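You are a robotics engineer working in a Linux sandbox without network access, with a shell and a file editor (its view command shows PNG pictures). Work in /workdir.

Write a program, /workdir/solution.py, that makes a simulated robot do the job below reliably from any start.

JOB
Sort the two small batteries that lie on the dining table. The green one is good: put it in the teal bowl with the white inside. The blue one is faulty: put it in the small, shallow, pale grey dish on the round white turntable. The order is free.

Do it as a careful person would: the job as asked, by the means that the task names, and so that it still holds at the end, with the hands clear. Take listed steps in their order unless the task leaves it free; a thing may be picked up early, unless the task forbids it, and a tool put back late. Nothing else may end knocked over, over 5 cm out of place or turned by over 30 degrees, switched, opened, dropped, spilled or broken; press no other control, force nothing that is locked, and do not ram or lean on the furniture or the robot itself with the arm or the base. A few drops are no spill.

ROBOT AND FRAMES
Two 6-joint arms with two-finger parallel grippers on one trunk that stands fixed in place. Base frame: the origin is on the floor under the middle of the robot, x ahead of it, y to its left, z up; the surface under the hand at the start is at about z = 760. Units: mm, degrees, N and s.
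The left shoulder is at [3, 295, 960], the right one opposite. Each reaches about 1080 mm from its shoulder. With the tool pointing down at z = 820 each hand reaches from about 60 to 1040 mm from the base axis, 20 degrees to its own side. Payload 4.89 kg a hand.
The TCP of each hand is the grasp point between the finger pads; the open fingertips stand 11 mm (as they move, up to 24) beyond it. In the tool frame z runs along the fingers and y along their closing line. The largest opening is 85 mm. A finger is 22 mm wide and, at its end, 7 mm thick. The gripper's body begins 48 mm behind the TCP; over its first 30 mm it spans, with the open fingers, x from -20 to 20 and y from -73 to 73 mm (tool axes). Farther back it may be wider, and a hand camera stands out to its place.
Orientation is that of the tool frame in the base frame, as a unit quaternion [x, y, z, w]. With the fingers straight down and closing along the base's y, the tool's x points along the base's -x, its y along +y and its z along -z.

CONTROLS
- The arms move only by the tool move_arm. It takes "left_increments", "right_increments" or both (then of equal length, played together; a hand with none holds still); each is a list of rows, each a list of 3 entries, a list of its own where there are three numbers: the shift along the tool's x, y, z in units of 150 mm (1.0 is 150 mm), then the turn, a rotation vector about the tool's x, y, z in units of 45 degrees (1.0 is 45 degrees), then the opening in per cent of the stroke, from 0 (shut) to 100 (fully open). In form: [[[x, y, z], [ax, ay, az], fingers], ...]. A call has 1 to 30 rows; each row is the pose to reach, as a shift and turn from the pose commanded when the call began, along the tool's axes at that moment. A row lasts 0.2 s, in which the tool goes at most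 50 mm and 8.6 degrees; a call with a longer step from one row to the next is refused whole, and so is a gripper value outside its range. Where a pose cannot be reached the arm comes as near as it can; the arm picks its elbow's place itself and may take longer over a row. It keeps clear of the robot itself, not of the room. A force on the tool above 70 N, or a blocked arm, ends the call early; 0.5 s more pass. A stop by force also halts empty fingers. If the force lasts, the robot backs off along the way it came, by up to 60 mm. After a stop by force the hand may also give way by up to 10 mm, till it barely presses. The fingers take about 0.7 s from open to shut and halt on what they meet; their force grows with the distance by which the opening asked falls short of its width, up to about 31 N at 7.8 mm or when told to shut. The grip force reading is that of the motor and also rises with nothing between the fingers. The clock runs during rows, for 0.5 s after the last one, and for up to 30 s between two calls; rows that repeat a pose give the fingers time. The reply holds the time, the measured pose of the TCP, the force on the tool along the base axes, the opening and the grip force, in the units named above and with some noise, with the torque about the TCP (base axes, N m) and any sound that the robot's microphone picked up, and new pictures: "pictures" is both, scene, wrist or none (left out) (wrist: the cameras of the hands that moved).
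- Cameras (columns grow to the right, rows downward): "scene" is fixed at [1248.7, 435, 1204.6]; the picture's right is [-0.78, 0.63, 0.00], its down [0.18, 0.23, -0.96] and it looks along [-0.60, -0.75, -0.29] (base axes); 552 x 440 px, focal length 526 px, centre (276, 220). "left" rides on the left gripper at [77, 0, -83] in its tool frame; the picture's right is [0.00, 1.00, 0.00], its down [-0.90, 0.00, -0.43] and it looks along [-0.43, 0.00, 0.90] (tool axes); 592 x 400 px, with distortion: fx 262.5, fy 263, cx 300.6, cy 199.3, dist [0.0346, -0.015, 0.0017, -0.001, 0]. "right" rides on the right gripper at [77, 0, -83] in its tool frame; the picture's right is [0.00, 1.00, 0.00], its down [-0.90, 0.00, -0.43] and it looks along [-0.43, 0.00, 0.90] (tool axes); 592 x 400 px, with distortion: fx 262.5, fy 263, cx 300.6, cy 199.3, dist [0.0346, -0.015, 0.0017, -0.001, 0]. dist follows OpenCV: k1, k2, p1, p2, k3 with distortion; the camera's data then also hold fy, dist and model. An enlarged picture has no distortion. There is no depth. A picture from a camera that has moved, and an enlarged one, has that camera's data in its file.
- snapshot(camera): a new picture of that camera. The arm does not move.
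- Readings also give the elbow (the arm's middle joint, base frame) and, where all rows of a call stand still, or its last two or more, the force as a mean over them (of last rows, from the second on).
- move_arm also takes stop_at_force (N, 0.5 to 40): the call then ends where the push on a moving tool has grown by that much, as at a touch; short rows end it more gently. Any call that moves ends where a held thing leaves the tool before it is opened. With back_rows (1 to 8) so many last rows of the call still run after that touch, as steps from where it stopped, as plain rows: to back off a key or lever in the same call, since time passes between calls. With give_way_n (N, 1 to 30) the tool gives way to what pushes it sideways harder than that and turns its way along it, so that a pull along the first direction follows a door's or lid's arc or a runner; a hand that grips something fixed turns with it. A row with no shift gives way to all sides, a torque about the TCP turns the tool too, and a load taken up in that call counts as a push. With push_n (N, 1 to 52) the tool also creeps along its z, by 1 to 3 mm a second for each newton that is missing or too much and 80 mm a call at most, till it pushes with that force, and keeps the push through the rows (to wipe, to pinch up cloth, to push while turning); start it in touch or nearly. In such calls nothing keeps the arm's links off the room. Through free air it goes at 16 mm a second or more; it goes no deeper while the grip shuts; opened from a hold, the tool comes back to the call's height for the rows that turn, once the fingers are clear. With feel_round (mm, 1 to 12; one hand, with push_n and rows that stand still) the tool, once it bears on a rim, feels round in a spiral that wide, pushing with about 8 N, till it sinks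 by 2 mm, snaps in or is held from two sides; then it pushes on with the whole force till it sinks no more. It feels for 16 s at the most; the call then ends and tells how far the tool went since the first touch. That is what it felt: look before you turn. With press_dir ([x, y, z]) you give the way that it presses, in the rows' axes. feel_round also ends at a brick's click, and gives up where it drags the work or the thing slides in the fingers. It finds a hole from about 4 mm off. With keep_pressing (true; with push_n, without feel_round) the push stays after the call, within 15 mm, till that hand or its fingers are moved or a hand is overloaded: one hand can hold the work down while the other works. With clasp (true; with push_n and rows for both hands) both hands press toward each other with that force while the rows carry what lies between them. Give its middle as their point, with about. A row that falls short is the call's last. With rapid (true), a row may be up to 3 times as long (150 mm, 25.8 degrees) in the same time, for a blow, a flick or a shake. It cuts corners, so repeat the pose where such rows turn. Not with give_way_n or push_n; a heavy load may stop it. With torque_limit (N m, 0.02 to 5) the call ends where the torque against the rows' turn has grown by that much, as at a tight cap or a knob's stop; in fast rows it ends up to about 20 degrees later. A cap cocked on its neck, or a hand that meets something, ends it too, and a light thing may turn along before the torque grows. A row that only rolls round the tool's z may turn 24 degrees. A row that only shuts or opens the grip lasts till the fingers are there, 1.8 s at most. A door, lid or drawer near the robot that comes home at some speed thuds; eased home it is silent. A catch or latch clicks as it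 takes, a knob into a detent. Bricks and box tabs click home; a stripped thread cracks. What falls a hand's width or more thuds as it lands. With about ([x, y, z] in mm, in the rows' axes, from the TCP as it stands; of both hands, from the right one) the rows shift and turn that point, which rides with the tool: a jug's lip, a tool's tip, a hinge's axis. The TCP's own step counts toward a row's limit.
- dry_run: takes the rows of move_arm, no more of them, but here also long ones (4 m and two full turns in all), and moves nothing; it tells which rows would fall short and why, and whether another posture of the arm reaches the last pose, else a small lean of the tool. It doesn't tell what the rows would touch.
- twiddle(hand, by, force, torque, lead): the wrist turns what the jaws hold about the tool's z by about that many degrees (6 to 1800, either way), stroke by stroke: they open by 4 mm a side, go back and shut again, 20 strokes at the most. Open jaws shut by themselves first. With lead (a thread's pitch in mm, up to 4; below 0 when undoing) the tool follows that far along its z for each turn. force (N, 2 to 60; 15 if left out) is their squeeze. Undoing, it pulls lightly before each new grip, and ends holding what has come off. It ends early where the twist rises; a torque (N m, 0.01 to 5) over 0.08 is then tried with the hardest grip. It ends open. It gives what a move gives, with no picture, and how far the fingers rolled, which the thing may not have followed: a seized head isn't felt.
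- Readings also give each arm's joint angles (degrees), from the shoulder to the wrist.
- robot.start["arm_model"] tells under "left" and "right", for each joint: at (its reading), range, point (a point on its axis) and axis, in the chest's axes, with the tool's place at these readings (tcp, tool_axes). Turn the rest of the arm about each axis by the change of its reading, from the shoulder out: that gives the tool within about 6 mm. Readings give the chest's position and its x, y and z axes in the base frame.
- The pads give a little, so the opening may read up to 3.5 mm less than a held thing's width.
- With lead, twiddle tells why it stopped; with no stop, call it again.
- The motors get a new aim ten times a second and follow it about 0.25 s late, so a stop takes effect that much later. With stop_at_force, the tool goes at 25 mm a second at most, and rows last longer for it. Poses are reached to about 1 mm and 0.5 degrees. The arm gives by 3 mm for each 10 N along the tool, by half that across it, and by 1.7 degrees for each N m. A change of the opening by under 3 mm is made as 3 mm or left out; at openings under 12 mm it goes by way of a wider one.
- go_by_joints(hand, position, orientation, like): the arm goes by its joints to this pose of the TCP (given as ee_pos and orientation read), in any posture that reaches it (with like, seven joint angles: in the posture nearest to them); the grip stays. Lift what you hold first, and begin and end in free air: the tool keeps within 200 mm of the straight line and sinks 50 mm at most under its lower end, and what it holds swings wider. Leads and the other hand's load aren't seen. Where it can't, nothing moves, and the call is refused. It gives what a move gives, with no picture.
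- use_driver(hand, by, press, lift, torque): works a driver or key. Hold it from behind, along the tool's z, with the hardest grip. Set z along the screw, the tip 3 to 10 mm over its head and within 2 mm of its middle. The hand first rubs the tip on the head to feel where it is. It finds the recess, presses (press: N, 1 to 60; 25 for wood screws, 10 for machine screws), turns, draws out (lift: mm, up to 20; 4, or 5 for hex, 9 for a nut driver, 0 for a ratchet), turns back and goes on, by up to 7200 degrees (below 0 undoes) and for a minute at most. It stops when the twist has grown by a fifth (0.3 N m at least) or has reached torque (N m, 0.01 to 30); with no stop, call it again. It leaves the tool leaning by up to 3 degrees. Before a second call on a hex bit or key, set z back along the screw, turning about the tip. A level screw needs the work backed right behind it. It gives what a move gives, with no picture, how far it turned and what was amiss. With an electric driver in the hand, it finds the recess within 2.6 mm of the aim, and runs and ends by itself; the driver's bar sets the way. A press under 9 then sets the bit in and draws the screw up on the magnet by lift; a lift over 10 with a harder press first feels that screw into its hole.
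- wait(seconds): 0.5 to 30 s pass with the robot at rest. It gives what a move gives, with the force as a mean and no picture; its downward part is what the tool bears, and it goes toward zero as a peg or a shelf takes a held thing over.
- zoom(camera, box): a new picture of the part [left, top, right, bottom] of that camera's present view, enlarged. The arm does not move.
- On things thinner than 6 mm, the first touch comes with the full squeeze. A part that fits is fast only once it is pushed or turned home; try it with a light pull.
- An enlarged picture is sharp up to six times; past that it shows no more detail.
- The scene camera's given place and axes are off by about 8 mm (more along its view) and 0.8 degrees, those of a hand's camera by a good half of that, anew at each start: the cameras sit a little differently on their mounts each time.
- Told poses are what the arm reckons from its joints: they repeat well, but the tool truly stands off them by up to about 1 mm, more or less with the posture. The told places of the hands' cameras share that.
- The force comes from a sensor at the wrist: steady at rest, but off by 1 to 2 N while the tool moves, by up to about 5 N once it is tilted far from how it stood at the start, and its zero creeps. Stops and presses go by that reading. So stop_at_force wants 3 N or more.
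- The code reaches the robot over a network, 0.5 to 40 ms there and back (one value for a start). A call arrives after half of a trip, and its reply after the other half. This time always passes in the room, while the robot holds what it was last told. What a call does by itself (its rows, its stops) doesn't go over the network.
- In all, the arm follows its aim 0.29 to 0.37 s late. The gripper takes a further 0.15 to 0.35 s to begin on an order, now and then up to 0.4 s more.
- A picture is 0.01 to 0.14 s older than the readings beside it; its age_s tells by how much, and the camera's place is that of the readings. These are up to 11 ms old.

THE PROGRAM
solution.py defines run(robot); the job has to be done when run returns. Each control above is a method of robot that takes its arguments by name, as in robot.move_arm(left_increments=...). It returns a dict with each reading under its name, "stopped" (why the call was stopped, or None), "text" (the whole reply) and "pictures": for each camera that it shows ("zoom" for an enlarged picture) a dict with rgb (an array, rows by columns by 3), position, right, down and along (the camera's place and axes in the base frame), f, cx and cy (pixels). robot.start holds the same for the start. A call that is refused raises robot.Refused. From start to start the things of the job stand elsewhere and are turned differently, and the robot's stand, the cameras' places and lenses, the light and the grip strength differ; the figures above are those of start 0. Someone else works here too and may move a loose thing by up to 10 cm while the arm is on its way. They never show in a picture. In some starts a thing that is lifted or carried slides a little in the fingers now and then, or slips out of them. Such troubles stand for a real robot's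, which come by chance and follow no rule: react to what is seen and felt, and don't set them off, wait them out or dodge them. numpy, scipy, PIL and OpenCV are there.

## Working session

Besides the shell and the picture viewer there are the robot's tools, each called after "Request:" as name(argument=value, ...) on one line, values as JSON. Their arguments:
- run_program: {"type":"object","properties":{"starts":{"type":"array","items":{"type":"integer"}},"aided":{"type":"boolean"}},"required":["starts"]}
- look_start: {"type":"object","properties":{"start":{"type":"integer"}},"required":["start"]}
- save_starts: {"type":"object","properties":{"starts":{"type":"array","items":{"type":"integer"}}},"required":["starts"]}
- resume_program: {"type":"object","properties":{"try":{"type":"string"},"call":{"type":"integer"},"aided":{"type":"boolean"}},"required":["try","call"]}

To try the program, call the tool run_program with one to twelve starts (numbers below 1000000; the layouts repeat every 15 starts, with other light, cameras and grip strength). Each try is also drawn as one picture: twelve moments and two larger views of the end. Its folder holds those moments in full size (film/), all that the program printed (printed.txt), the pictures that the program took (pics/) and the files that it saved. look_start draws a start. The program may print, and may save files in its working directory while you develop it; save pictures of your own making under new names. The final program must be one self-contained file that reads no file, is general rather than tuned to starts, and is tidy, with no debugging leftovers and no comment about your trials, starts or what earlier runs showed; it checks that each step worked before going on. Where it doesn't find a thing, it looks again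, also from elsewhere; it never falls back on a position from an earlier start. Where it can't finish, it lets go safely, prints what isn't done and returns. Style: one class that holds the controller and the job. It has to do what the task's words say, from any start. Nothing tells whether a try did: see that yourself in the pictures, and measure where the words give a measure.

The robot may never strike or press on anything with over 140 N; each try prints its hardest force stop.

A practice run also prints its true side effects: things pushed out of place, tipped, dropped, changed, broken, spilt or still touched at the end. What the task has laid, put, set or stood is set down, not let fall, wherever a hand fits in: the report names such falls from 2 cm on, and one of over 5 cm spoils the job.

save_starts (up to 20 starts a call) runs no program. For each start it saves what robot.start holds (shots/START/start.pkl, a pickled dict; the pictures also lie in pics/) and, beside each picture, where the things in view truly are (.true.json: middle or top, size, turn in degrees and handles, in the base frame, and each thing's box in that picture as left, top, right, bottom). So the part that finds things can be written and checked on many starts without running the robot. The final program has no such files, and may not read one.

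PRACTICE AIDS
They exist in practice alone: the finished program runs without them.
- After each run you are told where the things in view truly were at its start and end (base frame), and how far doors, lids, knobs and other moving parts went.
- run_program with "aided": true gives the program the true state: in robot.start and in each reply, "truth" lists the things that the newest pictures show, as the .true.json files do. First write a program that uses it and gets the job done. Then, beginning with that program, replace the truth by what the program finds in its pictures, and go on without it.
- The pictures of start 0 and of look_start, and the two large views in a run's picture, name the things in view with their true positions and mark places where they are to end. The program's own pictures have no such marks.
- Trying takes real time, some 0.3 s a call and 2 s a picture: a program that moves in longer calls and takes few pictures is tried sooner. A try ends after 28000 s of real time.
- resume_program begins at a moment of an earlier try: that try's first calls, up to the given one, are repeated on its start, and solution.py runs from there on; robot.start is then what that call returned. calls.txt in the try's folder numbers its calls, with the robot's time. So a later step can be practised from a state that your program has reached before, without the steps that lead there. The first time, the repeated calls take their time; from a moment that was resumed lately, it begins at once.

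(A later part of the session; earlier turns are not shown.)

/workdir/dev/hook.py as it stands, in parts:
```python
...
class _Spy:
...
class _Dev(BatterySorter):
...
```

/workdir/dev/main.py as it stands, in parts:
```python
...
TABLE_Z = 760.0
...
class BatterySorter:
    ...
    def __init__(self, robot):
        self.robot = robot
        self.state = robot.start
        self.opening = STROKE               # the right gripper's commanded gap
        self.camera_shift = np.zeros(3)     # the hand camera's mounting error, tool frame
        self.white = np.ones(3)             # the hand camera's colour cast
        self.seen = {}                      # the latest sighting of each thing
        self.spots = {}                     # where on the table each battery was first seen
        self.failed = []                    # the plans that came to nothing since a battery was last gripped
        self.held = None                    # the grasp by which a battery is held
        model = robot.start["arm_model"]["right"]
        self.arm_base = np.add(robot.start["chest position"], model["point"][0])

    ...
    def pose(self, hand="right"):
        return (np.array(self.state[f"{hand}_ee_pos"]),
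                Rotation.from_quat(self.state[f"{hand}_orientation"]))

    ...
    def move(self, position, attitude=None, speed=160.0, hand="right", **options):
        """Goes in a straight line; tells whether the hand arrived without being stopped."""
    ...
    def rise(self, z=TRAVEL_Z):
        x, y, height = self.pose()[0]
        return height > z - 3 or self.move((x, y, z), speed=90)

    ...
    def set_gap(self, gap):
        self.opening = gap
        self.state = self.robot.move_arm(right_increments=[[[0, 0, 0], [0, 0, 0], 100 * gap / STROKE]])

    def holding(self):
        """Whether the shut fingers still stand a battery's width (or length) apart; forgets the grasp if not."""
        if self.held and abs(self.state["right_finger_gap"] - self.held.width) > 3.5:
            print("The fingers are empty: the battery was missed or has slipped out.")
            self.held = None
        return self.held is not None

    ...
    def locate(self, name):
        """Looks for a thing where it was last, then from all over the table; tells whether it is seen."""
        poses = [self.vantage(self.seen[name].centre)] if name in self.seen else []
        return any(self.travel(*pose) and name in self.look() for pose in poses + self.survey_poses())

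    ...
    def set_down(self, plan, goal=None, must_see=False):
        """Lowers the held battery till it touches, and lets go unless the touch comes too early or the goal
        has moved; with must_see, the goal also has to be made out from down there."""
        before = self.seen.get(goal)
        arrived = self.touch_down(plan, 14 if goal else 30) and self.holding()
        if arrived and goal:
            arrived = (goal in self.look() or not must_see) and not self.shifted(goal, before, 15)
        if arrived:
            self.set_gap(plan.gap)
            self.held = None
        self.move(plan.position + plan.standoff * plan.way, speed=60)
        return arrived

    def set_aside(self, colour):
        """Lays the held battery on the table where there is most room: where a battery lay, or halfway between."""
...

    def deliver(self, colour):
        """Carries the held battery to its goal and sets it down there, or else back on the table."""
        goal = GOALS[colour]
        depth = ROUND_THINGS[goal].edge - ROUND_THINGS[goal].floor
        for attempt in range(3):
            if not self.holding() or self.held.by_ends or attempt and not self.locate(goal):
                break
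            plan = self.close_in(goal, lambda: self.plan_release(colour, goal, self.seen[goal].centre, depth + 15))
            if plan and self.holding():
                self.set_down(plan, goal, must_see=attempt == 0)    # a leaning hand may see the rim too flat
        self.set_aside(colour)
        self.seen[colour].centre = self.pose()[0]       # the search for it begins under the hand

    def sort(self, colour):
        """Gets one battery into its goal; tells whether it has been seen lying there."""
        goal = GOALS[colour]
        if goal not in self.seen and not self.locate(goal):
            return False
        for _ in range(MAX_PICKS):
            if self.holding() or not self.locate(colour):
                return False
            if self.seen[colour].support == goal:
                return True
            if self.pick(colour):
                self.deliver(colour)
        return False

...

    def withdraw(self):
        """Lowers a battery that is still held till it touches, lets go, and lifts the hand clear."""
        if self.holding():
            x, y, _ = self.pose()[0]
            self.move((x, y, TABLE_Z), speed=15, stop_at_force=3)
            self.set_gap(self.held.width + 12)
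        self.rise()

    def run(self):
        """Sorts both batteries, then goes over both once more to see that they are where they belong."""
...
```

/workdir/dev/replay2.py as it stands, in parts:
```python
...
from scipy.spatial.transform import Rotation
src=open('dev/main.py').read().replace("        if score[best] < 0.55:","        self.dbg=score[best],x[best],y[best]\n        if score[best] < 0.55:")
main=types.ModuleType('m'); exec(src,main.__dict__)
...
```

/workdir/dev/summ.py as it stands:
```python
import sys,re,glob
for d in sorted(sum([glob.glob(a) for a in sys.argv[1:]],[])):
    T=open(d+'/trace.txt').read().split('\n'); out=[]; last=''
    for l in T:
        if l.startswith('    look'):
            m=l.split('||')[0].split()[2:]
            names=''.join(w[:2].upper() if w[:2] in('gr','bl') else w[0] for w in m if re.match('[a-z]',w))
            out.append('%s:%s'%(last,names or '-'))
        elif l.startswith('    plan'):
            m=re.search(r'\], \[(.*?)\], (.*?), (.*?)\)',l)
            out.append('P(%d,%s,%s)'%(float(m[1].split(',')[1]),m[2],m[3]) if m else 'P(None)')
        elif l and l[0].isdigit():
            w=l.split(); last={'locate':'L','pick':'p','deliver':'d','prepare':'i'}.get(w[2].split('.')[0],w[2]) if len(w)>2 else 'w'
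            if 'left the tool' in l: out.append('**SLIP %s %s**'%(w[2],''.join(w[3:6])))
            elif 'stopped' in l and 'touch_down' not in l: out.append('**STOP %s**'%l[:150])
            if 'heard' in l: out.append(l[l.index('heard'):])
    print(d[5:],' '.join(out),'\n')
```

View /workdir/runs/019_start349/film.png

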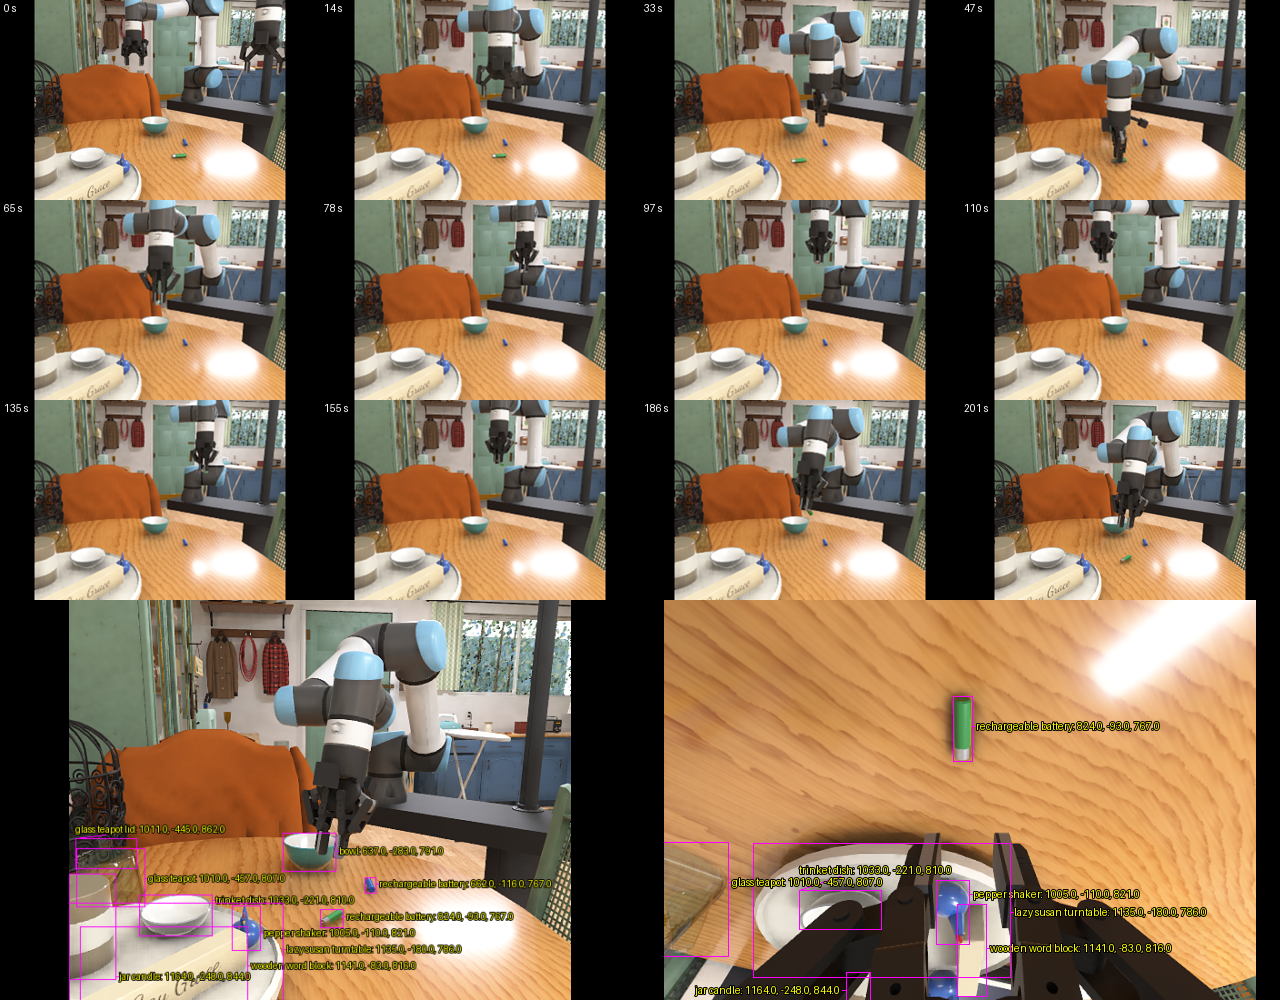

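```bash
cd /workdir && python - <<'EOF'
p='dev/main.py'
s=open(p).read()
def rep(a,b):
    global s
    assert s.count(a)==1,a
    s=s.replace(a,b)
w='''    def withdraw(self):
        """Lowers a battery that is still held till it touches, lets go, and lifts the hand clear."""
        if self.holding():
            x, y, _ = self.pose()[0]
            self.move((x, y, TABLE_Z), speed=15, stop_at_force=3)
            self.set_gap(self.held.width + 12)
        self.rise()

'''
rep(w,"")
rep("    def deliver(self, colour):\n", w.replace("+ 12)\n","+ 12)\n            self.held = None\n")+"    def deliver(self, colour):\n")
rep("""        self.set_aside(colour)
        self.seen""","""        self.set_aside(colour)
        self.withdraw()
        self.seen""")
rep("            if self.holding() or not self.locate(colour):","            if not self.locate(colour):")
rep('''        self.move(plan.position + plan.standoff * plan.way, speed=60)
        return arrived
''','''        self.move(plan.position + plan.standoff * plan.way, speed=60)
''')
open(p,'w').write(s)
EOF
awk 'length>120{print FILENAME": "FNR": "length}' dev/main.py; grep -n "set_down(" dev/main.py; sed -n '/def set_down/,/def prepare/p' dev/main.py
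cat > dev/stuck.py <<'EOF'

# ======== development only: the first delivery finds no way to set down
def run(robot):
    spy=_Spy(robot); job=_Dev(spy); real=job.plan_release; n=[0]
    def blocked(*a):
        n[0]+=1
        return None if n[0]<=6 else real(*a)
    job.plan_release=blocked
    try: job.run()
    finally: _pk.dump(spy.log,open('log.pkl','wb'))
EOF
cat dev/main.py dev/hook.py dev/stuck.py > solution.py && python -c "import solution"
```

```text
515:    def set_down(self, plan, goal=None, must_see=False):
534:                self.set_down(plan)
554:                self.set_down(plan, goal, must_see=attempt == 0)    # a leaning hand may see the rim too flat
    def set_down(self, plan, goal=None, must_see=False):
        """Lowers the held battery till it touches, and lets go unless the touch comes too early or the goal
        has moved; with must_see, the goal also has to be made out from down there."""
        before = self.seen.get(goal)
        arrived = self.touch_down(plan, 14 if goal else 30) and self.holding()
        if arrived and goal:
            arrived = (goal in self.look() or not must_see) and not self.shifted(goal, before, 15)
        if arrived:
            self.set_gap(plan.gap)
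            self.held = None
        self.move(plan.position + plan.standoff * plan.way, speed=60)

    def set_aside(self, colour):
        """Lays the held battery on the table where there is most room: where a battery lay, or halfway between."""
        points = self.obstacles(colour, "table")
        spots = [(a + b) / 2 for a, b in combinations_with_replacement(self.spots.values(), 2)]
        for spot in sorted(spots, key=lambda spot: -self.distance(points.T, spot).min()):
            plan = self.holding() and self.plan_release(colour, "table", spot, 50)
            if plan and self.travel(plan.position + plan.standoff * plan.way, plan.attitude):
                self.set_down(plan)

    def withdraw(self):
        """Lowers a battery that is still held till it touches, lets go, and lifts the hand clear."""
        if self.holding():
            x, y, _ = self.pose()[0]
            self.move((x, y, TABLE_Z), speed=15, stop_at_force=3)
            self.set_gap(self.held.width + 12)
            self.held = None
        self.rise()

    def deliver(self, colour):
        """Carries the held battery to its goal and sets it down there, or else back on the table."""
        goal = GOALS[colour]
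        depth = ROUND_THINGS[goal].edge - ROUND_THINGS[goal].floor
        for attempt in range(3):
            if not self.holding() or self.held.by_ends or attempt and not self.locate(goal):
                break
            plan = self.close_in(goal, lambda: self.plan_release(colour, goal, self.seen[goal].centre, depth + 15))
            if plan and self.holding():
                self.set_down(plan, goal, must_see=attempt == 0)    # a leaning hand may see the rim too flat
        self.set_aside(colour)
        self.withdraw()
        self.seen[colour].centre = self.pose()[0]       # the search for it begins under the hand

    def sort(self, colour):
        """Gets one battery into its goal; tells whether it has been seen lying there."""
        goal = GOALS[colour]
        if goal not in self.seen and not self.locate(goal):
            return False
        for _ in range(MAX_PICKS):
            if not self.locate(colour):
                return False
            if self.seen[colour].support == goal:
                return True
            if self.pick(colour):
                self.deliver(colour)
        return False

    def prepare(self):
```

Request:
run_program(starts=[364,367], aided=true)

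```text
start 364: the program ran to its end; ended at 139 s after 99 calls; force stops 0; side effects: none; picture: runs/020_start364/film.png
truly, at the start (base frame, mm): rechargeable battery middle [777.0, -70.0, 767.0], turned -45.0 degrees; bowl middle [636.0, -283.0, 791.0], turned -45.0 degrees; rechargeable battery middle [662.0, -116.0, 767.0], turned -140.0 degrees; trinket dish middle [1033.0, -221.0, 810.0], turned -115.0 degrees
truly, at the end (base frame, mm): rechargeable battery middle [635.0, -284.0, 771.0], turned 13.0 degrees; bowl middle [636.0, -283.0, 791.0], turned -45.0 degrees; rechargeable battery middle [1032.0, -223.0, 805.0], turned -169.0 degrees; trinket dish middle [1033.0, -221.0, 810.0], turned -115.0 degrees; glass teapot lid middle [1011.0, -445.0, 862.0], turned -45.0 degrees; pepper shaker middle [1005.0, -110.0, 821.0], turned 45.0 degrees
truly, parts that move: lazy susan turntable turns from 0 (shut) to 360 (open) degrees: -70 at the start, -70 to -70 on the way, -70 at the end
Done: the blue battery is in the dish.
Done: the green battery is in the bowl.

start 367: the program ran to its end; ended at 135 s after 95 calls; force stops 0; side effects: none; picture: runs/020_start367/film.png
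truly, at the start (base frame, mm): rechargeable battery middle [742.0, -105.0, 767.0], turned -45.0 degrees; bowl middle [601.0, -318.0, 791.0], turned -45.0 degrees; rechargeable battery middle [575.0, -173.0, 767.0], turned 148.0 degrees; trinket dish middle [998.0, -256.0, 810.0], turned -115.0 degrees; glass teapot lid middle [976.0, -480.0, 862.0], turned -45.0 degrees; glass teapot middle [975.0, -493.0, 807.0], turned 85.0 degrees
truly, at the end (base frame, mm): rechargeable battery middle [602.0, -317.0, 771.0], turned 10.0 degrees; bowl middle [601.0, -318.0, 791.0], turned -45.0 degrees; rechargeable battery middle [1006.0, -257.0, 805.0], turned -173.0 degrees; trinket dish middle [1006.0, -259.0, 810.0], turned -109.0 degrees; glass teapot lid middle [976.0, -480.0, 862.0], turned -45.0 degrees; pepper shaker middle [967.0, -149.0, 821.0], turned 47.0 degrees
truly, parts that move: lazy susan turntable turns from 0 (shut) to 360 (open) degrees: -70 at the start, -70 to -68.1 on the way, -68.3 at the end
Done: the blue battery is in the dish.
Done: the green battery is in the bowl.
```

```bash
cd /workdir && cp dev/main.py solution.py; python dev/summ.py 'runs/020*'; grep -h withdraw runs/020*/trace.txt | cut -c1-130
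```

```text
020_start364 i:BLbdt L:BLbGR P(20,38,11.6) p:BL p:BLGR d:d d:d **STOP 32 49.1 deliver.withdraw [922.0, -246.5, 787.7] gap 14.1 F [1.5, -0.2, 1.7] stopped in row 7 (right hand): the force on the tool changed by as much as** L:BLd P(20,38,11.8) p:BL p:BL P(20,25.6,7.4) d:d d:d L:BLd L:BLdGR P(0,38,100.0) p:GR p:GR P(0,25.6,4.7) d:b d:b L:bGR L:BLd L:bGR 

020_start367 i:BLbdGRt L:BLbGR P(12,38,39.2) p:BL p:BL d:d d:d **STOP 29 45.5 deliver.withdraw [927.9, -269.3, 851.3] gap 0.0 F [0.3, -0.1, -0.1] stopped in row 16 (right hand): the force on the tool changed by as much a** L:BLd P(24,38,4.7) p:BLd p:BL P(24,25.6,6.2) d:d d:d L:BLd L:dGR P(0,38,100.0) p:GR p:GR P(0,25.6,4.8) d:b d:b L:bGR L:BLd L:bGR 

30 40.4 deliver.withdraw [923.0, -245.9, 891.0] gap 14.1 F [1.3, -0.2, 0.5]   
31 47.1 deliver.withdraw [922.3, -247.2, 802.2] gap 14.1 F [0.8, 0.3, 0.1]   
32 49.1 deliver.withdraw [922.0, -246.5, 787.7] gap 14.1 F [1.5, -0.2, 1.7] stopped in row 7 (right hand): the force on the tool c
33 50.3 deliver.withdraw.set_gap [922.0, -246.5, 787.7] gap 25.5 F [1.5, -0.5, 1.3]   
34 52.6 deliver.withdraw.rise [922.0, -246.8, 900.1] gap 25.5 F [1.0, -0.6, -0.1]   
65 87.5 deliver.withdraw.rise [1029.6, -224.0, 900.6] gap 25.5 F [1.1, -0.6, 0.3]   
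93 130.5 deliver.withdraw.rise [632.8, -283.5, 900.2] gap 25.2 F [0.5, 0.3, -0.4]   
28 41.8 deliver.withdraw [927.8, -269.7, 890.6] gap 13.6 F [0.4, 0.3, -0.1]   
29 45.5 deliver.withdraw [927.9, -269.3, 851.3] gap 0.0 F [0.3, -0.1, -0.1] stopped in row 16 (right hand): the force on the tool 
30 47.0 deliver.withdraw.set_gap [927.9, -269.4, 851.2] gap 25.8 F [0.5, 0.0, 0.5]   
31 48.4 deliver.withdraw.rise [927.8, -269.4, 900.2] gap 25.8 F [-0.3, 0.5, -0.7]   
61 82.4 deliver.withdraw.rise [1001.7, -259.7, 900.3] gap 25.8 F [0.6, 0.6, -0.2]   
89 126.2 deliver.withdraw.rise [599.7, -318.1, 900.0] gap 25.5 F [0.7, 0.0, -0.2]   
```

```bash
cd /workdir && cp dev/main.py solution.py && md5sum solution.py && python - <<'EOF'
import ast,re
s=open('solution.py').read(); t=ast.parse(s)
names=[n.name for n in ast.walk(t) if isinstance(n,ast.FunctionDef)]+[a.id for n in t.body if isinstance(n,ast.Assign) for a in ast.walk(n.targets[0]) if isinstance(a,ast.Name)]+[a.asname or a.name for n in t.body if isinstance(n,(ast.Import,ast.ImportFrom)) for a in n.names]
print('unused:',[n for n in names if len(re.findall(r'\b'+n+r'\b',s))<2], 'classes:',[n.name for n in t.body if isinstance(n,ast.ClassDef)], 'lines',s.count('\n'))
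EOF
grep -n -i -E "truth|open\(|pickle|dbg|trial|print\(" solution.py; sed -n 1,60p solution.py; ls runs | sed 's/.*start//' | sort -n | uniq | tr '\n' ' '
```

```text
cd807211d4b2285201370f24f510a1e6  solution.py
unused: ['__init__'] classes: ['BatterySorter'] lines 597
153:            print("The fingers are empty: the battery was missed or has slipped out.")
576:            print("The left arm stopped short of its parking place.")
578:            print("The finger pads could not be made out: the camera is used as it is given.")
589:            print(f"The robot refused a call: {refusal}")
592:            print(f"Done: the {colour} battery is in the {goal}." if done[colour] else
"""Sorts two batteries: the green one into the teal bowl, the blue one into the dish on the turntable.

The right arm does the work and its hand camera does the looking.
Lengths are in mm and angles in degrees, in the base frame unless said otherwise.
"""
from itertools import combinations_with_replacement, product
from types import SimpleNamespace

import cv2
import numpy as np
from scipy.ndimage import map_coordinates
from scipy.signal import fftconvolve
from scipy.spatial.transform import Rotation

UP = np.array([0.0, 0.0, 1.0])
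TABLE_Z = 760.0
TRAVEL_Z = TABLE_Z + 140        # at this TCP height the hand and its load pass over the tableware
GOALS = {"blue": "dish", "green": "bowl"}

BATTERY_LENGTH, BATTERY_RADIUS, CAP_LENGTH = 49.0, 6.8, 10.0

# Round things: radius and height of the edge that is looked for, and their outline as
# (radius, height) pairs; floor is the height on which a battery rests in or on them.
ROUND_THINGS = {
    "turntable": SimpleNamespace(radius=190, edge=25, floor=34, outline=((190, 20), (190, 32), (188, 44))),
    "bowl": SimpleNamespace(radius=58.5, edge=61, floor=4, outline=((44, 16), (54, 32), (59, 46), (62, 61))),
    "dish": SimpleNamespace(radius=49.5, edge=63, floor=38, outline=((37, 46), (45, 56), (50, 66))),
}

REACH = 1080.0
STROKE = 85.0
PAD_HALF_WIDTH = 11.0
BODY_BOX = ((-56, -38, -160), (97, 38, -78))     # the palm and the camera, tool frame
# Ways to grip a battery: by its ends or not, opening, distance from its middle, cost.
GRIPS = ((False, 38, 0, 0), (False, 28, 0, 12), (False, 38, 16, 24), (False, 38, -16, 24),
         (False, 28, 20, 42), (False, 28, -20, 42), (True, 68, 0, 40))
MAX_PICKS = 10                  # for one battery in one round of the job
ROW_SECONDS, ROW_SHIFT, ROW_TURN, MAX_ROWS = 0.2, 150.0, 45.0, 30

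# Poses from which the camera surveys the table: x, y, height over the table, lean.
VIEWPOINTS = ((560, -220, 330, 0), (720, -200, 290, 0), (850, -240, 250, 15), (460, -150, 290, 0),
              (620, -370, 330, 0), (700, -40, 330, 0), (810, -360, 290, 10), (830, -90, 290, 15))


class BatterySorter:
    """Finds, picks and sets down the batteries, and checks each step by sight and touch."""

    def __init__(self, robot):
        self.robot = robot
        self.state = robot.start
        self.opening = STROKE               # the right gripper's commanded gap
        self.camera_shift = np.zeros(3)     # the hand camera's mounting error, tool frame
        self.white = np.ones(3)             # the hand camera's colour cast
        self.seen = {}                      # the latest sighting of each thing
        self.spots = {}                     # where on the table each battery was first seen
        self.failed = []                    # the plans that came to nothing since a battery was last gripped
        self.held = None                    # the grasp by which a battery is held
        model = robot.start["arm_model"]["right"]
        self.arm_base = np.add(robot.start["chest position"], model["point"][0])

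0 1 2 3 4 5 6 7 8 9 10 11 12 13 14 17 100 101 102 103 104 105 106 107 108 109 110 111 120 121 122 123 131 133 135 136 137 139 145 147 150 151 152 153 161 163 165 166 167 168 176 178 210 211 212 213 214 215 216 217 218 219 220 221 301 304 306 309 310 312 327 330 331 332 333 334 336 337 339 340 342 343 344 349 351 352 353 355 357 359 360 364 367 1005 1006 1007 1008 1009 1010 1011 1012 1013 1014 1015 1016 1017 1018 1019 20417 31808 44444 57021 68930 123457 250001 478214 900013 
```

Request:
run_program(starts=[3000,3001,3002,3003,3004,3005,3006,3007,3008,3009,3010,3011])

```text
start 3000: the program ran to its end; ended at 96 s after 68 calls; force stops 0; side effects: none; picture: runs/021_start3000/film.png
truly, at the start (base frame, mm): rechargeable battery middle [742.0, -105.0, 767.0], turned -45.0 degrees; bowl middle [601.0, -318.0, 791.0], turned -45.0 degrees; rechargeable battery middle [471.0, -180.0, 767.0], turned -160.0 degrees; trinket dish middle [998.0, -256.0, 810.0], turned -115.0 degrees
truly, at the end (base frame, mm): rechargeable battery middle [602.0, -318.0, 771.0], turned 10.0 degrees; bowl middle [601.0, -318.0, 791.0], turned -45.0 degrees; rechargeable battery middle [997.0, -255.0, 805.0], turned -170.0 degrees; trinket dish middle [997.0, -256.0, 810.0], turned -115.0 degrees; glass teapot lid middle [976.0, -480.0, 862.0], turned -45.0 degrees; pepper shaker middle [969.0, -145.0, 821.0], turned 45.0 degrees; glass teapot middle [975.0, -493.0, 807.0], turned 85.0 degrees
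truly, parts that move: lazy susan turntable turns from 0 (shut) to 360 (open) degrees: -70 at the start, -70.1 to -70 on the way, -70.1 at the end
Done: the blue battery is in the dish.
Done: the green battery is in the bowl.

start 3001: the program ran to its end; ended at 106 s after 73 calls; force stops 0; side effects: none; picture: runs/021_start3001/film.png
truly, at the start (base frame, mm): rechargeable battery middle [742.0, -176.0, 767.0], turned -45.0 degrees; bowl middle [601.0, -389.0, 791.0], turned -45.0 degrees; rechargeable battery middle [531.0, -267.0, 767.0], turned 136.0 degrees; trinket dish middle [998.0, -327.0, 810.0], turned -115.0 degrees
truly, at the end (base frame, mm): rechargeable battery middle [600.0, -390.0, 771.0], turned 3.0 degrees; bowl middle [601.0, -389.0, 791.0], turned -45.0 degrees; rechargeable battery middle [998.0, -330.0, 805.0], turned -174.0 degrees; trinket dish middle [998.0, -327.0, 810.0], turned -115.0 degrees; glass teapot lid middle [976.0, -551.0, 862.0], turned -45.0 degrees; pepper shaker middle [969.0, -217.0, 821.0], turned 45.0 degrees
truly, parts that move: lazy susan turntable turns from 0 (shut) to 360 (open) degrees: -70 at the start, -70 to -69.8 on the way, -69.8 at the end
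Done: the blue battery is in the dish.
Done: the green battery is in the bowl.

start 3002: the program ran to its end; ended at 95 s after 68 calls; force stops 0; side effects: none; picture: runs/021_start3002/film.png
truly, at the start (base frame, mm): rechargeable battery middle [742.0, -106.0, 767.0], turned -45.0 degrees; bowl middle [601.0, -318.0, 791.0], turned -45.0 degrees; rechargeable battery middle [628.0, -194.0, 767.0], turned 154.0 degrees; trinket dish middle [998.0, -256.0, 810.0], turned -115.0 degrees
truly, at the end (base frame, mm): rechargeable battery middle [601.0, -319.0, 771.0], turned 11.0 degrees; bowl middle [601.0, -318.0, 791.0], turned -45.0 degrees; rechargeable battery middle [996.0, -256.0, 805.0], turned -171.0 degrees; trinket dish middle [998.0, -256.0, 810.0], turned -115.0 degrees; glass teapot lid middle [976.0, -481.0, 862.0], turned -45.0 degrees; pepper shaker middle [969.0, -146.0, 821.0], turned 45.0 degrees
truly, parts that move: lazy susan turntable turns from 0 (shut) to 360 (open) degrees: -70 at the start, -70 to -70 on the way, -70 at the end
Done: the blue battery is in the dish.
Done: the green battery is in the bowl.

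start 3003: the program ran to its end; ended at 118 s after 85 calls; force stops 0; side effects: none; picture: runs/021_start3003/film.png
truly, at the start (base frame, mm): rechargeable battery middle [742.0, -105.0, 767.0], turned -45.0 degrees; bowl middle [601.0, -318.0, 791.0], turned -45.0 degrees; rechargeable battery middle [575.0, -137.0, 767.0], turned -64.0 degrees; trinket dish middle [998.0, -256.0, 810.0], turned -115.0 degrees
truly, at the end (base frame, mm): rechargeable battery middle [602.0, -318.0, 771.0], turned 11.0 degrees; bowl middle [601.0, -318.0, 791.0], turned -45.0 degrees; rechargeable battery middle [997.0, -259.0, 805.0], turned -170.0 degrees; trinket dish middle [997.0, -256.0, 810.0], turned -115.0 degrees; glass teapot lid middle [976.0, -480.0, 862.0], turned -45.0 degrees; pepper shaker middle [969.0, -145.0, 821.0], turned 45.0 degrees; glass teapot middle [975.0, -493.0, 807.0], turned 85.0 degrees
truly, parts that move: lazy susan turntable turns from 0 (shut) to 360 (open) degrees: -70 at the start, -70.1 to -70 on the way, -70.1 at the end
Done: the blue battery is in the dish.
Done: the green battery is in the bowl.

start 3004: the program ran to its end; ended at 147 s after 116 calls; force stops 0; side effects: none; picture: runs/021_start3004/film.png
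truly, at the start (base frame, mm): rechargeable battery middle [777.0, -70.0, 767.0], turned -45.0 degrees; bowl middle [637.0, -283.0, 791.0], turned -45.0 degrees; rechargeable battery middle [662.0, -116.0, 767.0], turned -140.0 degrees; trinket dish middle [1033.0, -221.0, 810.0], turned -115.0 degrees
truly, at the end (base frame, mm): rechargeable battery middle [637.0, -282.0, 771.0], turned 13.0 degrees; bowl middle [637.0, -283.0, 791.0], turned -45.0 degrees; rechargeable battery middle [1032.0, -222.0, 805.0], turned -169.0 degrees; trinket dish middle [1033.0, -221.0, 810.0], turned -115.0 degrees; glass teapot lid middle [1011.0, -445.0, 862.0], turned -45.0 degrees; pepper shaker middle [1005.0, -110.0, 821.0], turned 45.0 degrees
truly, parts that move: lazy susan turntable turns from 0 (shut) to 360 (open) degrees: -70 at the start, -70 to -70 on the way, -70 at the end
The fingers are empty: the battery was missed or has slipped out.
Done: the blue battery is in the dish.
Done: the green battery is in the bowl.

start 3005: the program ran to its end; ended at 100 s after 68 calls; force stops 0; side effects: none; picture: runs/021_start3005/film.png
truly, at the start (base frame, mm): rechargeable battery middle [742.0, -105.0, 767.0], turned -45.0 degrees; bowl middle [601.0, -318.0, 791.0], turned -45.0 degrees; rechargeable battery middle [475.0, -197.0, 767.0], turned -17.0 degrees; trinket dish middle [998.0, -256.0, 810.0], turned -115.0 degrees
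truly, at the end (base frame, mm): rechargeable battery middle [601.0, -319.0, 771.0], turned 11.0 degrees; bowl middle [601.0, -318.0, 791.0], turned -45.0 degrees; rechargeable battery middle [999.0, -257.0, 805.0], turned 11.0 degrees; trinket dish middle [998.0, -256.0, 810.0], turned -115.0 degrees; glass teapot lid middle [976.0, -480.0, 862.0], turned -45.0 degrees; pepper shaker middle [969.0, -146.0, 821.0], turned 45.0 degrees; glass teapot middle [975.0, -493.0, 807.0], turned 85.0 degrees
truly, parts that move: lazy susan turntable turns from 0 (shut) to 360 (open) degrees: -70 at the start, -70 to -69.8 on the way, -69.8 at the end
Done: the blue battery is in the dish.
Done: the green battery is in the bowl.

start 3006: the program ran to its end; ended at 160 s after 124 calls; force stops 0; side effects: none; picture: runs/021_start3006/film.png
truly, at the start (base frame, mm): rechargeable battery middle [777.0, -70.0, 767.0], turned -45.0 degrees; bowl middle [636.0, -283.0, 791.0], turned -45.0 degrees; rechargeable battery middle [521.0, -62.0, 767.0], turned 117.0 degrees; trinket dish middle [1033.0, -221.0, 810.0], turned -115.0 degrees
truly, at the end (base frame, mm): rechargeable battery middle [634.0, -281.0, 771.0], turned 13.0 degrees; bowl middle [636.0, -283.0, 791.0], turned -45.0 degrees; rechargeable battery middle [1034.0, -220.0, 805.0], turned -168.0 degrees; trinket dish middle [1033.0, -221.0, 810.0], turned -115.0 degrees; glass teapot lid middle [1011.0, -445.0, 862.0], turned -45.0 degrees; pepper shaker middle [1005.0, -110.0, 821.0], turned 45.0 degrees
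truly, parts that move: lazy susan turntable turns from 0 (shut) to 360 (open) degrees: -70 at the start, -70 to -70 on the way, -70 at the end
The fingers are empty: the battery was missed or has slipped out.
The fingers are empty: the battery was missed or has slipped out.
Done: the blue battery is in the dish.
Done: the green battery is in the bowl.

start 3007: the program ran to its end; ended at 124 s after 87 calls; force stops 0; side effects: none; picture: runs/021_start3007/film.png
truly, at the start (base frame, mm): rechargeable battery middle [742.0, -105.0, 767.0], turned -45.0 degrees; bowl middle [601.0, -318.0, 791.0], turned -45.0 degrees; rechargeable battery middle [575.0, -173.0, 767.0], turned 148.0 degrees; trinket dish middle [998.0, -256.0, 810.0], turned -115.0 degrees
truly, at the end (base frame, mm): rechargeable battery middle [602.0, -318.0, 771.0], turned 10.0 degrees; bowl middle [601.0, -318.0, 791.0], turned -45.0 degrees; rechargeable battery middle [997.0, -260.0, 805.0], turned -170.0 degrees; trinket dish middle [998.0, -256.0, 810.0], turned -115.0 degrees; glass teapot lid middle [976.0, -480.0, 862.0], turned -45.0 degrees; pepper shaker middle [969.0, -146.0, 821.0], turned 45.0 degrees; glass teapot middle [975.0, -493.0, 807.0], turned 85.0 degrees
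truly, parts that move: lazy susan turntable turns from 0 (shut) to 360 (open) degrees: -70 at the start, -70 to -69.9 on the way, -69.9 at the end
Done: the blue battery is in the dish.
Done: the green battery is in the bowl.

start 3008: the program ran to its end; ended at 99 s after 68 calls; force stops 0; side effects: none; picture: runs/021_start3008/film.png
truly, at the start (base frame, mm): rechargeable battery middle [742.0, -105.0, 767.0], turned -45.0 degrees; bowl middle [601.0, -318.0, 791.0], turned -45.0 degrees; rechargeable battery middle [532.0, -175.0, 767.0], turned 31.0 degrees; trinket dish middle [998.0, -256.0, 810.0], turned -115.0 degrees
truly, at the end (base frame, mm): rechargeable battery middle [600.0, -319.0, 771.0], turned 11.0 degrees; bowl middle [601.0, -318.0, 791.0], turned -45.0 degrees; rechargeable battery middle [999.0, -258.0, 805.0], turned 11.0 degrees; trinket dish middle [998.0, -257.0, 810.0], turned -114.0 degrees; glass teapot lid middle [976.0, -480.0, 862.0], turned -45.0 degrees; pepper shaker middle [969.0, -147.0, 821.0], turned 45.0 degrees
truly, parts that move: lazy susan turntable turns from 0 (shut) to 360 (open) degrees: -70 at the start, -70 to -69.5 on the way, -69.5 at the end
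Done: the blue battery is in the dish.
Done: the green battery is in the bowl.

start 3009: the program ran to its end; ended at 128 s after 91 calls; force stops 0; side effects: none; picture: runs/021_start3009/film.png
truly, at the start (base frame, mm): rechargeable battery middle [742.0, -105.0, 767.0], turned -45.0 degrees; bowl middle [601.0, -318.0, 791.0], turned -45.0 degrees; rechargeable battery middle [524.0, -210.0, 767.0], turned -173.0 degrees; trinket dish middle [998.0, -256.0, 810.0], turned -115.0 degrees
truly, at the end (base frame, mm): rechargeable battery middle [601.0, -318.0, 771.0], turned 11.0 degrees; bowl middle [601.0, -318.0, 791.0], turned -45.0 degrees; rechargeable battery middle [997.0, -260.0, 805.0], turned -171.0 degrees; trinket dish middle [997.0, -256.0, 810.0], turned -116.0 degrees; glass teapot lid middle [976.0, -480.0, 862.0], turned -45.0 degrees; pepper shaker middle [970.0, -145.0, 821.0], turned 45.0 degrees
truly, parts that move: lazy susan turntable turns from 0 (shut) to 360 (open) degrees: -70 at the start, -70.4 to -70 on the way, -70.4 at the end
The fingers are empty: the battery was missed or has slipped out.
Done: the blue battery is in the dish.
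Done: the green battery is in the bowl.

start 3010: the program ran to its end; ended at 117 s after 89 calls; force stops 0; side effects: none; picture: runs/021_start3010/film.png
truly, at the start (base frame, mm): rechargeable battery middle [777.0, -70.0, 767.0], turned -45.0 degrees; bowl middle [636.0, -283.0, 791.0], turned -45.0 degrees; rechargeable battery middle [572.0, -170.0, 767.0], turned -19.0 degrees; trinket dish middle [1033.0, -221.0, 810.0], turned -115.0 degrees
truly, at the end (base frame, mm): rechargeable battery middle [636.0, -282.0, 771.0], turned 14.0 degrees; bowl middle [636.0, -283.0, 791.0], turned -45.0 degrees; rechargeable battery middle [1035.0, -223.0, 805.0], turned 12.0 degrees; trinket dish middle [1034.0, -222.0, 810.0], turned -115.0 degrees; glass teapot lid middle [1011.0, -445.0, 862.0], turned -45.0 degrees; pepper shaker middle [1004.0, -111.0, 821.0], turned 45.0 degrees; glass teapot middle [1010.0, -458.0, 807.0], turned 85.0 degrees
truly, parts that move: lazy susan turntable turns from 0 (shut) to 360 (open) degrees: -70 at the start, -70 to -69.7 on the way, -69.7 at the end
Done: the blue battery is in the dish.
Done: the green battery is in the bowl.

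start 3011: the program ran to its end; ended at 142 s after 106 calls; force stops 0; side effects: none; picture: runs/021_start3011/film.png
truly, at the start (base frame, mm): rechargeable battery middle [742.0, -105.0, 767.0], turned -45.0 degrees; bowl middle [601.0, -318.0, 791.0], turned -45.0 degrees; rechargeable battery middle [515.0, -92.0, 767.0], turned 85.0 degrees; trinket dish middle [998.0, -256.0, 810.0], turned -115.0 degrees
truly, at the end (base frame, mm): rechargeable battery middle [600.0, -319.0, 771.0], turned 11.0 degrees; bowl middle [601.0, -318.0, 791.0], turned -45.0 degrees; rechargeable battery middle [999.0, -260.0, 805.0], turned 11.0 degrees; trinket dish middle [998.0, -256.0, 810.0], turned -115.0 degrees; glass teapot lid middle [976.0, -480.0, 862.0], turned -45.0 degrees; pepper shaker middle [969.0, -146.0, 821.0], turned 45.0 degrees
truly, parts that move: lazy susan turntable turns from 0 (shut) to 360 (open) degrees: -70 at the start, -70 to -69.9 on the way, -69.9 at the end
The fingers are empty: the battery was missed or has slipped out.
The fingers are empty: the battery was missed or has slipped out.
Done: the blue battery is in the dish.
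Done: the green battery is in the bowl.
```

Request:
run_program(starts=[3012,3013,3014,71202,88819,140551,303030,515152,660667,777777,812349,999998])

```text
start 3012: the program ran to its end; ended at 97 s after 70 calls; force stops 0; side effects: none; picture: runs/022_start3012/film.png
truly, at the start (base frame, mm): rechargeable battery middle [777.0, -70.0, 767.0], turned -45.0 degrees; bowl middle [636.0, -283.0, 791.0], turned -45.0 degrees; rechargeable battery middle [573.0, -197.0, 767.0], turned 134.0 degrees; trinket dish middle [1033.0, -221.0, 810.0], turned -115.0 degrees; glass teapot lid middle [1011.0, -445.0, 862.0], turned -45.0 degrees
truly, at the end (base frame, mm): rechargeable battery middle [638.0, -283.0, 771.0], turned 14.0 degrees; bowl middle [636.0, -283.0, 791.0], turned -45.0 degrees; rechargeable battery middle [1034.0, -223.0, 805.0], turned -168.0 degrees; trinket dish middle [1033.0, -221.0, 810.0], turned -115.0 degrees; glass teapot lid middle [1011.0, -445.0, 862.0], turned -45.0 degrees; pepper shaker middle [1004.0, -111.0, 821.0], turned 45.0 degrees; glass teapot middle [1010.0, -458.0, 807.0], turned 85.0 degrees
truly, parts that move: lazy susan turntable turns from 0 (shut) to 360 (open) degrees: -70 at the start, -70 to -69.8 on the way, -69.8 at the end
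Done: the blue battery is in the dish.
Done: the green battery is in the bowl.

start 3013: the program ran to its end; ended at 112 s after 80 calls; force stops 0; side effects: none; picture: runs/022_start3013/film.png
truly, at the start (base frame, mm): rechargeable battery middle [742.0, -105.0, 767.0], turned -45.0 degrees; bowl middle [601.0, -318.0, 791.0], turned -45.0 degrees; rechargeable battery middle [526.0, -199.0, 767.0], turned 153.0 degrees; trinket dish middle [998.0, -256.0, 810.0], turned -115.0 degrees
truly, at the end (base frame, mm): rechargeable battery middle [599.0, -318.0, 771.0], turned 10.0 degrees; bowl middle [601.0, -318.0, 791.0], turned -45.0 degrees; rechargeable battery middle [998.0, -261.0, 805.0], turned -171.0 degrees; trinket dish middle [998.0, -256.0, 810.0], turned -115.0 degrees; glass teapot lid middle [976.0, -480.0, 862.0], turned -45.0 degrees; pepper shaker middle [969.0, -145.0, 821.0], turned 45.0 degrees
truly, parts that move: lazy susan turntable turns from 0 (shut) to 360 (open) degrees: -70 at the start, -70.1 to -70 on the way, -70.1 at the end
Done: the blue battery is in the dish.
Done: the green battery is in the bowl.

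start 3014: the program ran to its end; ended at 108 s after 74 calls; force stops 0; side effects: none; picture: runs/022_start3014/film.png
truly, at the start (base frame, mm): rechargeable battery middle [742.0, -105.0, 767.0], turned -45.0 degrees; bowl middle [601.0, -318.0, 791.0], turned -45.0 degrees; rechargeable battery middle [542.0, -182.0, 767.0], turned -65.0 degrees; trinket dish middle [998.0, -256.0, 810.0], turned -115.0 degrees
truly, at the end (base frame, mm): rechargeable battery middle [601.0, -318.0, 771.0], turned 11.0 degrees; bowl middle [601.0, -318.0, 791.0], turned -45.0 degrees; rechargeable battery middle [998.0, -257.0, 805.0], turned -170.0 degrees; trinket dish middle [998.0, -256.0, 810.0], turned -115.0 degrees; glass teapot lid middle [976.0, -480.0, 862.0], turned -45.0 degrees; pepper shaker middle [969.0, -146.0, 821.0], turned 45.0 degrees; glass teapot middle [975.0, -493.0, 807.0], turned 85.0 degrees
truly, parts that move: lazy susan turntable turns from 0 (shut) to 360 (open) degrees: -70 at the start, -70 to -69.9 on the way, -69.9 at the end
Done: the blue battery is in the dish.
Done: the green battery is in the bowl.

start 71202: the program ran to its end; ended at 132 s after 100 calls; force stops 0; side effects: none; picture: runs/022_start71202/film.png
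truly, at the start (base frame, mm): rechargeable battery middle [777.0, -70.0, 767.0], turned -45.0 degrees; bowl middle [637.0, -283.0, 791.0], turned -45.0 degrees; rechargeable battery middle [573.0, -197.0, 767.0], turned 134.0 degrees; trinket dish middle [1033.0, -221.0, 810.0], turned -115.0 degrees; glass teapot lid middle [1011.0, -445.0, 862.0], turned -45.0 degrees
truly, at the end (base frame, mm): rechargeable battery middle [637.0, -283.0, 771.0], turned 13.0 degrees; bowl middle [637.0, -283.0, 791.0], turned -45.0 degrees; rechargeable battery middle [1034.0, -220.0, 805.0], turned -169.0 degrees; trinket dish middle [1033.0, -221.0, 810.0], turned -115.0 degrees; glass teapot lid middle [1011.0, -445.0, 862.0], turned -45.0 degrees; pepper shaker middle [1005.0, -110.0, 821.0], turned 45.0 degrees
truly, parts that move: lazy susan turntable turns from 0 (shut) to 360 (open) degrees: -70 at the start, -70 to -70 on the way, -70 at the end
Done: the blue battery is in the dish.
Done: the green battery is in the bowl.

start 88819: the program ran to its end; ended at 110 s after 100 calls; force stops 0; side effects: none; picture: runs/022_start88819/film.png
truly, at the start (base frame, mm): rechargeable battery middle [777.0, -70.0, 767.0], turned -45.0 degrees; bowl middle [637.0, -283.0, 791.0], turned -45.0 degrees; rechargeable battery middle [662.0, -116.0, 767.0], turned -140.0 degrees; trinket dish middle [1033.0, -221.0, 810.0], turned -115.0 degrees; glass teapot lid middle [1011.0, -445.0, 862.0], turned -45.0 degrees
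truly, at the end (base frame, mm): rechargeable battery middle [637.0, -283.0, 771.0], turned 14.0 degrees; bowl middle [637.0, -283.0, 791.0], turned -45.0 degrees; rechargeable battery middle [1033.0, -226.0, 805.0], turned -170.0 degrees; trinket dish middle [1033.0, -221.0, 810.0], turned -115.0 degrees; glass teapot lid middle [1011.0, -445.0, 862.0], turned -45.0 degrees; pepper shaker middle [1004.0, -110.0, 821.0], turned 45.0 degrees
truly, parts that move: lazy susan turntable turns from 0 (shut) to 360 (open) degrees: -70 at the start, -70 to -69.9 on the way, -69.9 at the end
Done: the blue battery is in the dish.
Done: the green battery is in the bowl.

start 140551: the program ran to its end; ended at 97 s after 68 calls; force stops 0; side effects: none; picture: runs/022_start140551/film.png
truly, at the start (base frame, mm): rechargeable battery middle [742.0, -176.0, 767.0], turned -45.0 degrees; bowl middle [601.0, -389.0, 791.0], turned -45.0 degrees; rechargeable battery middle [531.0, -267.0, 767.0], turned 136.0 degrees; trinket dish middle [998.0, -327.0, 810.0], turned -115.0 degrees
truly, at the end (base frame, mm): rechargeable battery middle [599.0, -388.0, 771.0], turned 3.0 degrees; bowl middle [601.0, -389.0, 791.0], turned -45.0 degrees; rechargeable battery middle [998.0, -329.0, 805.0], turned -174.0 degrees; trinket dish middle [998.0, -327.0, 810.0], turned -115.0 degrees; glass teapot lid middle [976.0, -551.0, 862.0], turned -45.0 degrees; pepper shaker middle [969.0, -216.0, 821.0], turned 45.0 degrees
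truly, parts that move: lazy susan turntable turns from 0 (shut) to 360 (open) degrees: -70 at the start, -70.1 to -70 on the way, -70.1 at the end
Done: the blue battery is in the dish.
Done: the green battery is in the bowl.

start 303030: the program ran to its end; ended at 114 s after 85 calls; force stops 0; side effects: none; picture: runs/022_start303030/film.png
truly, at the start (base frame, mm): rechargeable battery middle [742.0, -106.0, 767.0], turned -45.0 degrees; bowl middle [601.0, -318.0, 791.0], turned -45.0 degrees; rechargeable battery middle [471.0, -180.0, 767.0], turned -160.0 degrees; trinket dish middle [998.0, -256.0, 810.0], turned -115.0 degrees
truly, at the end (base frame, mm): rechargeable battery middle [599.0, -320.0, 771.0], turned 11.0 degrees; bowl middle [601.0, -318.0, 791.0], turned -45.0 degrees; rechargeable battery middle [997.0, -259.0, 805.0], turned -170.0 degrees; trinket dish middle [998.0, -256.0, 810.0], turned -115.0 degrees; glass teapot lid middle [976.0, -481.0, 862.0], turned -45.0 degrees; pepper shaker middle [969.0, -146.0, 821.0], turned 45.0 degrees
truly, parts that move: lazy susan turntable turns from 0 (shut) to 360 (open) degrees: -70 at the start, -70.1 to -70 on the way, -70.1 at the end
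Done: the blue battery is in the dish.
Done: the green battery is in the bowl.

start 515152: the program ran to its end; ended at 122 s after 91 calls; force stops 0; side effects: none; picture: runs/022_start515152/film.png
truly, at the start (base frame, mm): rechargeable battery middle [742.0, -105.0, 767.0], turned -45.0 degrees; bowl middle [601.0, -318.0, 791.0], turned -45.0 degrees; rechargeable battery middle [575.0, -173.0, 767.0], turned 148.0 degrees; trinket dish middle [998.0, -256.0, 810.0], turned -115.0 degrees
truly, at the end (base frame, mm): rechargeable battery middle [599.0, -317.0, 771.0], turned 10.0 degrees; bowl middle [601.0, -318.0, 791.0], turned -45.0 degrees; rechargeable battery middle [998.0, -257.0, 805.0], turned -169.0 degrees; trinket dish middle [998.0, -256.0, 810.0], turned -115.0 degrees; glass teapot lid middle [976.0, -480.0, 862.0], turned -45.0 degrees; pepper shaker middle [969.0, -145.0, 821.0], turned 45.0 degrees
truly, parts that move: lazy susan turntable turns from 0 (shut) to 360 (open) degrees: -70 at the start, -70 to -70 on the way, -70 at the end
Done: the blue battery is in the dish.
Done: the green battery is in the bowl.

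start 660667: the program ran to its end; ended at 101 s after 73 calls; force stops 0; side effects: none; picture: runs/022_start660667/film.png
truly, at the start (base frame, mm): rechargeable battery middle [742.0, -105.0, 767.0], turned -45.0 degrees; bowl middle [601.0, -318.0, 791.0], turned -45.0 degrees; rechargeable battery middle [575.0, -173.0, 767.0], turned 148.0 degrees; trinket dish middle [998.0, -256.0, 810.0], turned -115.0 degrees
truly, at the end (base frame, mm): rechargeable battery middle [599.0, -318.0, 771.0], turned 10.0 degrees; bowl middle [601.0, -318.0, 791.0], turned -45.0 degrees; rechargeable battery middle [997.0, -259.0, 805.0], turned -170.0 degrees; trinket dish middle [998.0, -256.0, 810.0], turned -115.0 degrees; glass teapot lid middle [976.0, -480.0, 862.0], turned -45.0 degrees
truly, parts that move: lazy susan turntable turns from 0 (shut) to 360 (open) degrees: -70 at the start, -70 to -70 on the way, -70 at the end
Done: the blue battery is in the dish.
Done: the green battery is in the bowl.

start 777777: the program ran to its end; ended at 101 s after 74 calls; force stops 0; side effects: none; picture: runs/022_start777777/film.png
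truly, at the start (base frame, mm): rechargeable battery middle [777.0, -70.0, 767.0], turned -45.0 degrees; bowl middle [637.0, -283.0, 791.0], turned -45.0 degrees; rechargeable battery middle [573.0, -197.0, 767.0], turned 134.0 degrees; trinket dish middle [1033.0, -221.0, 810.0], turned -115.0 degrees
truly, at the end (base frame, mm): rechargeable battery middle [636.0, -283.0, 771.0], turned 13.0 degrees; bowl middle [637.0, -283.0, 791.0], turned -45.0 degrees; rechargeable battery middle [1033.0, -223.0, 805.0], turned -169.0 degrees; trinket dish middle [1033.0, -221.0, 810.0], turned -115.0 degrees; glass teapot lid middle [1011.0, -445.0, 862.0], turned -45.0 degrees; pepper shaker middle [1005.0, -110.0, 821.0], turned 45.0 degrees; glass teapot middle [1010.0, -457.0, 807.0], turned 85.0 degrees
truly, parts that move: lazy susan turntable turns from 0 (shut) to 360 (open) degrees: -70 at the start, -70 to -70 on the way, -70 at the end
Done: the blue battery is in the dish.
Done: the green battery is in the bowl.

start 812349: the program ran to its end; ended at 111 s after 77 calls; force stops 0; side effects: none; picture: runs/022_start812349/film.png
truly, at the start (base frame, mm): rechargeable battery middle [742.0, -105.0, 767.0], turned -45.0 degrees; bowl middle [601.0, -318.0, 791.0], turned -45.0 degrees; rechargeable battery middle [524.0, -210.0, 767.0], turned -173.0 degrees; trinket dish middle [998.0, -256.0, 810.0], turned -115.0 degrees
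truly, at the end (base frame, mm): rechargeable battery middle [600.0, -320.0, 771.0], turned 11.0 degrees; bowl middle [601.0, -318.0, 791.0], turned -45.0 degrees; rechargeable battery middle [997.0, -258.0, 805.0], turned -171.0 degrees; trinket dish middle [998.0, -256.0, 810.0], turned -115.0 degrees; pepper shaker middle [969.0, -145.0, 821.0], turned 45.0 degrees
truly, parts that move: lazy susan turntable turns from 0 (shut) to 360 (open) degrees: -70 at the start, -70 to -70 on the way, -70 at the end
Done: the blue battery is in the dish.
Done: the green battery is in the bowl.

start 999998: the program ran to its end; ended at 124 s after 87 calls; force stops 0; side effects: none; picture: runs/022_start999998/film.png
truly, at the start (base frame, mm): rechargeable battery middle [742.0, -105.0, 767.0], turned -45.0 degrees; bowl middle [601.0, -318.0, 791.0], turned -45.0 degrees; rechargeable battery middle [532.0, -175.0, 767.0], turned 31.0 degrees; trinket dish middle [998.0, -256.0, 810.0], turned -115.0 degrees; glass teapot lid middle [976.0, -480.0, 862.0], turned -45.0 degrees
truly, at the end (base frame, mm): rechargeable battery middle [602.0, -316.0, 771.0], turned 11.0 degrees; bowl middle [601.0, -318.0, 791.0], turned -45.0 degrees; rechargeable battery middle [997.0, -260.0, 805.0], turned 10.0 degrees; trinket dish middle [998.0, -256.0, 810.0], turned -115.0 degrees; glass teapot lid middle [976.0, -480.0, 862.0], turned -45.0 degrees; pepper shaker middle [969.0, -146.0, 821.0], turned 45.0 degrees
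truly, parts that move: lazy susan turntable turns from 0 (shut) to 360 (open) degrees: -70 at the start, -70 to -69.9 on the way, -69.9 at the end
The fingers are empty: the battery was missed or has slipped out.
Done: the blue battery is in the dish.
Done: the green battery is in the bowl.
```

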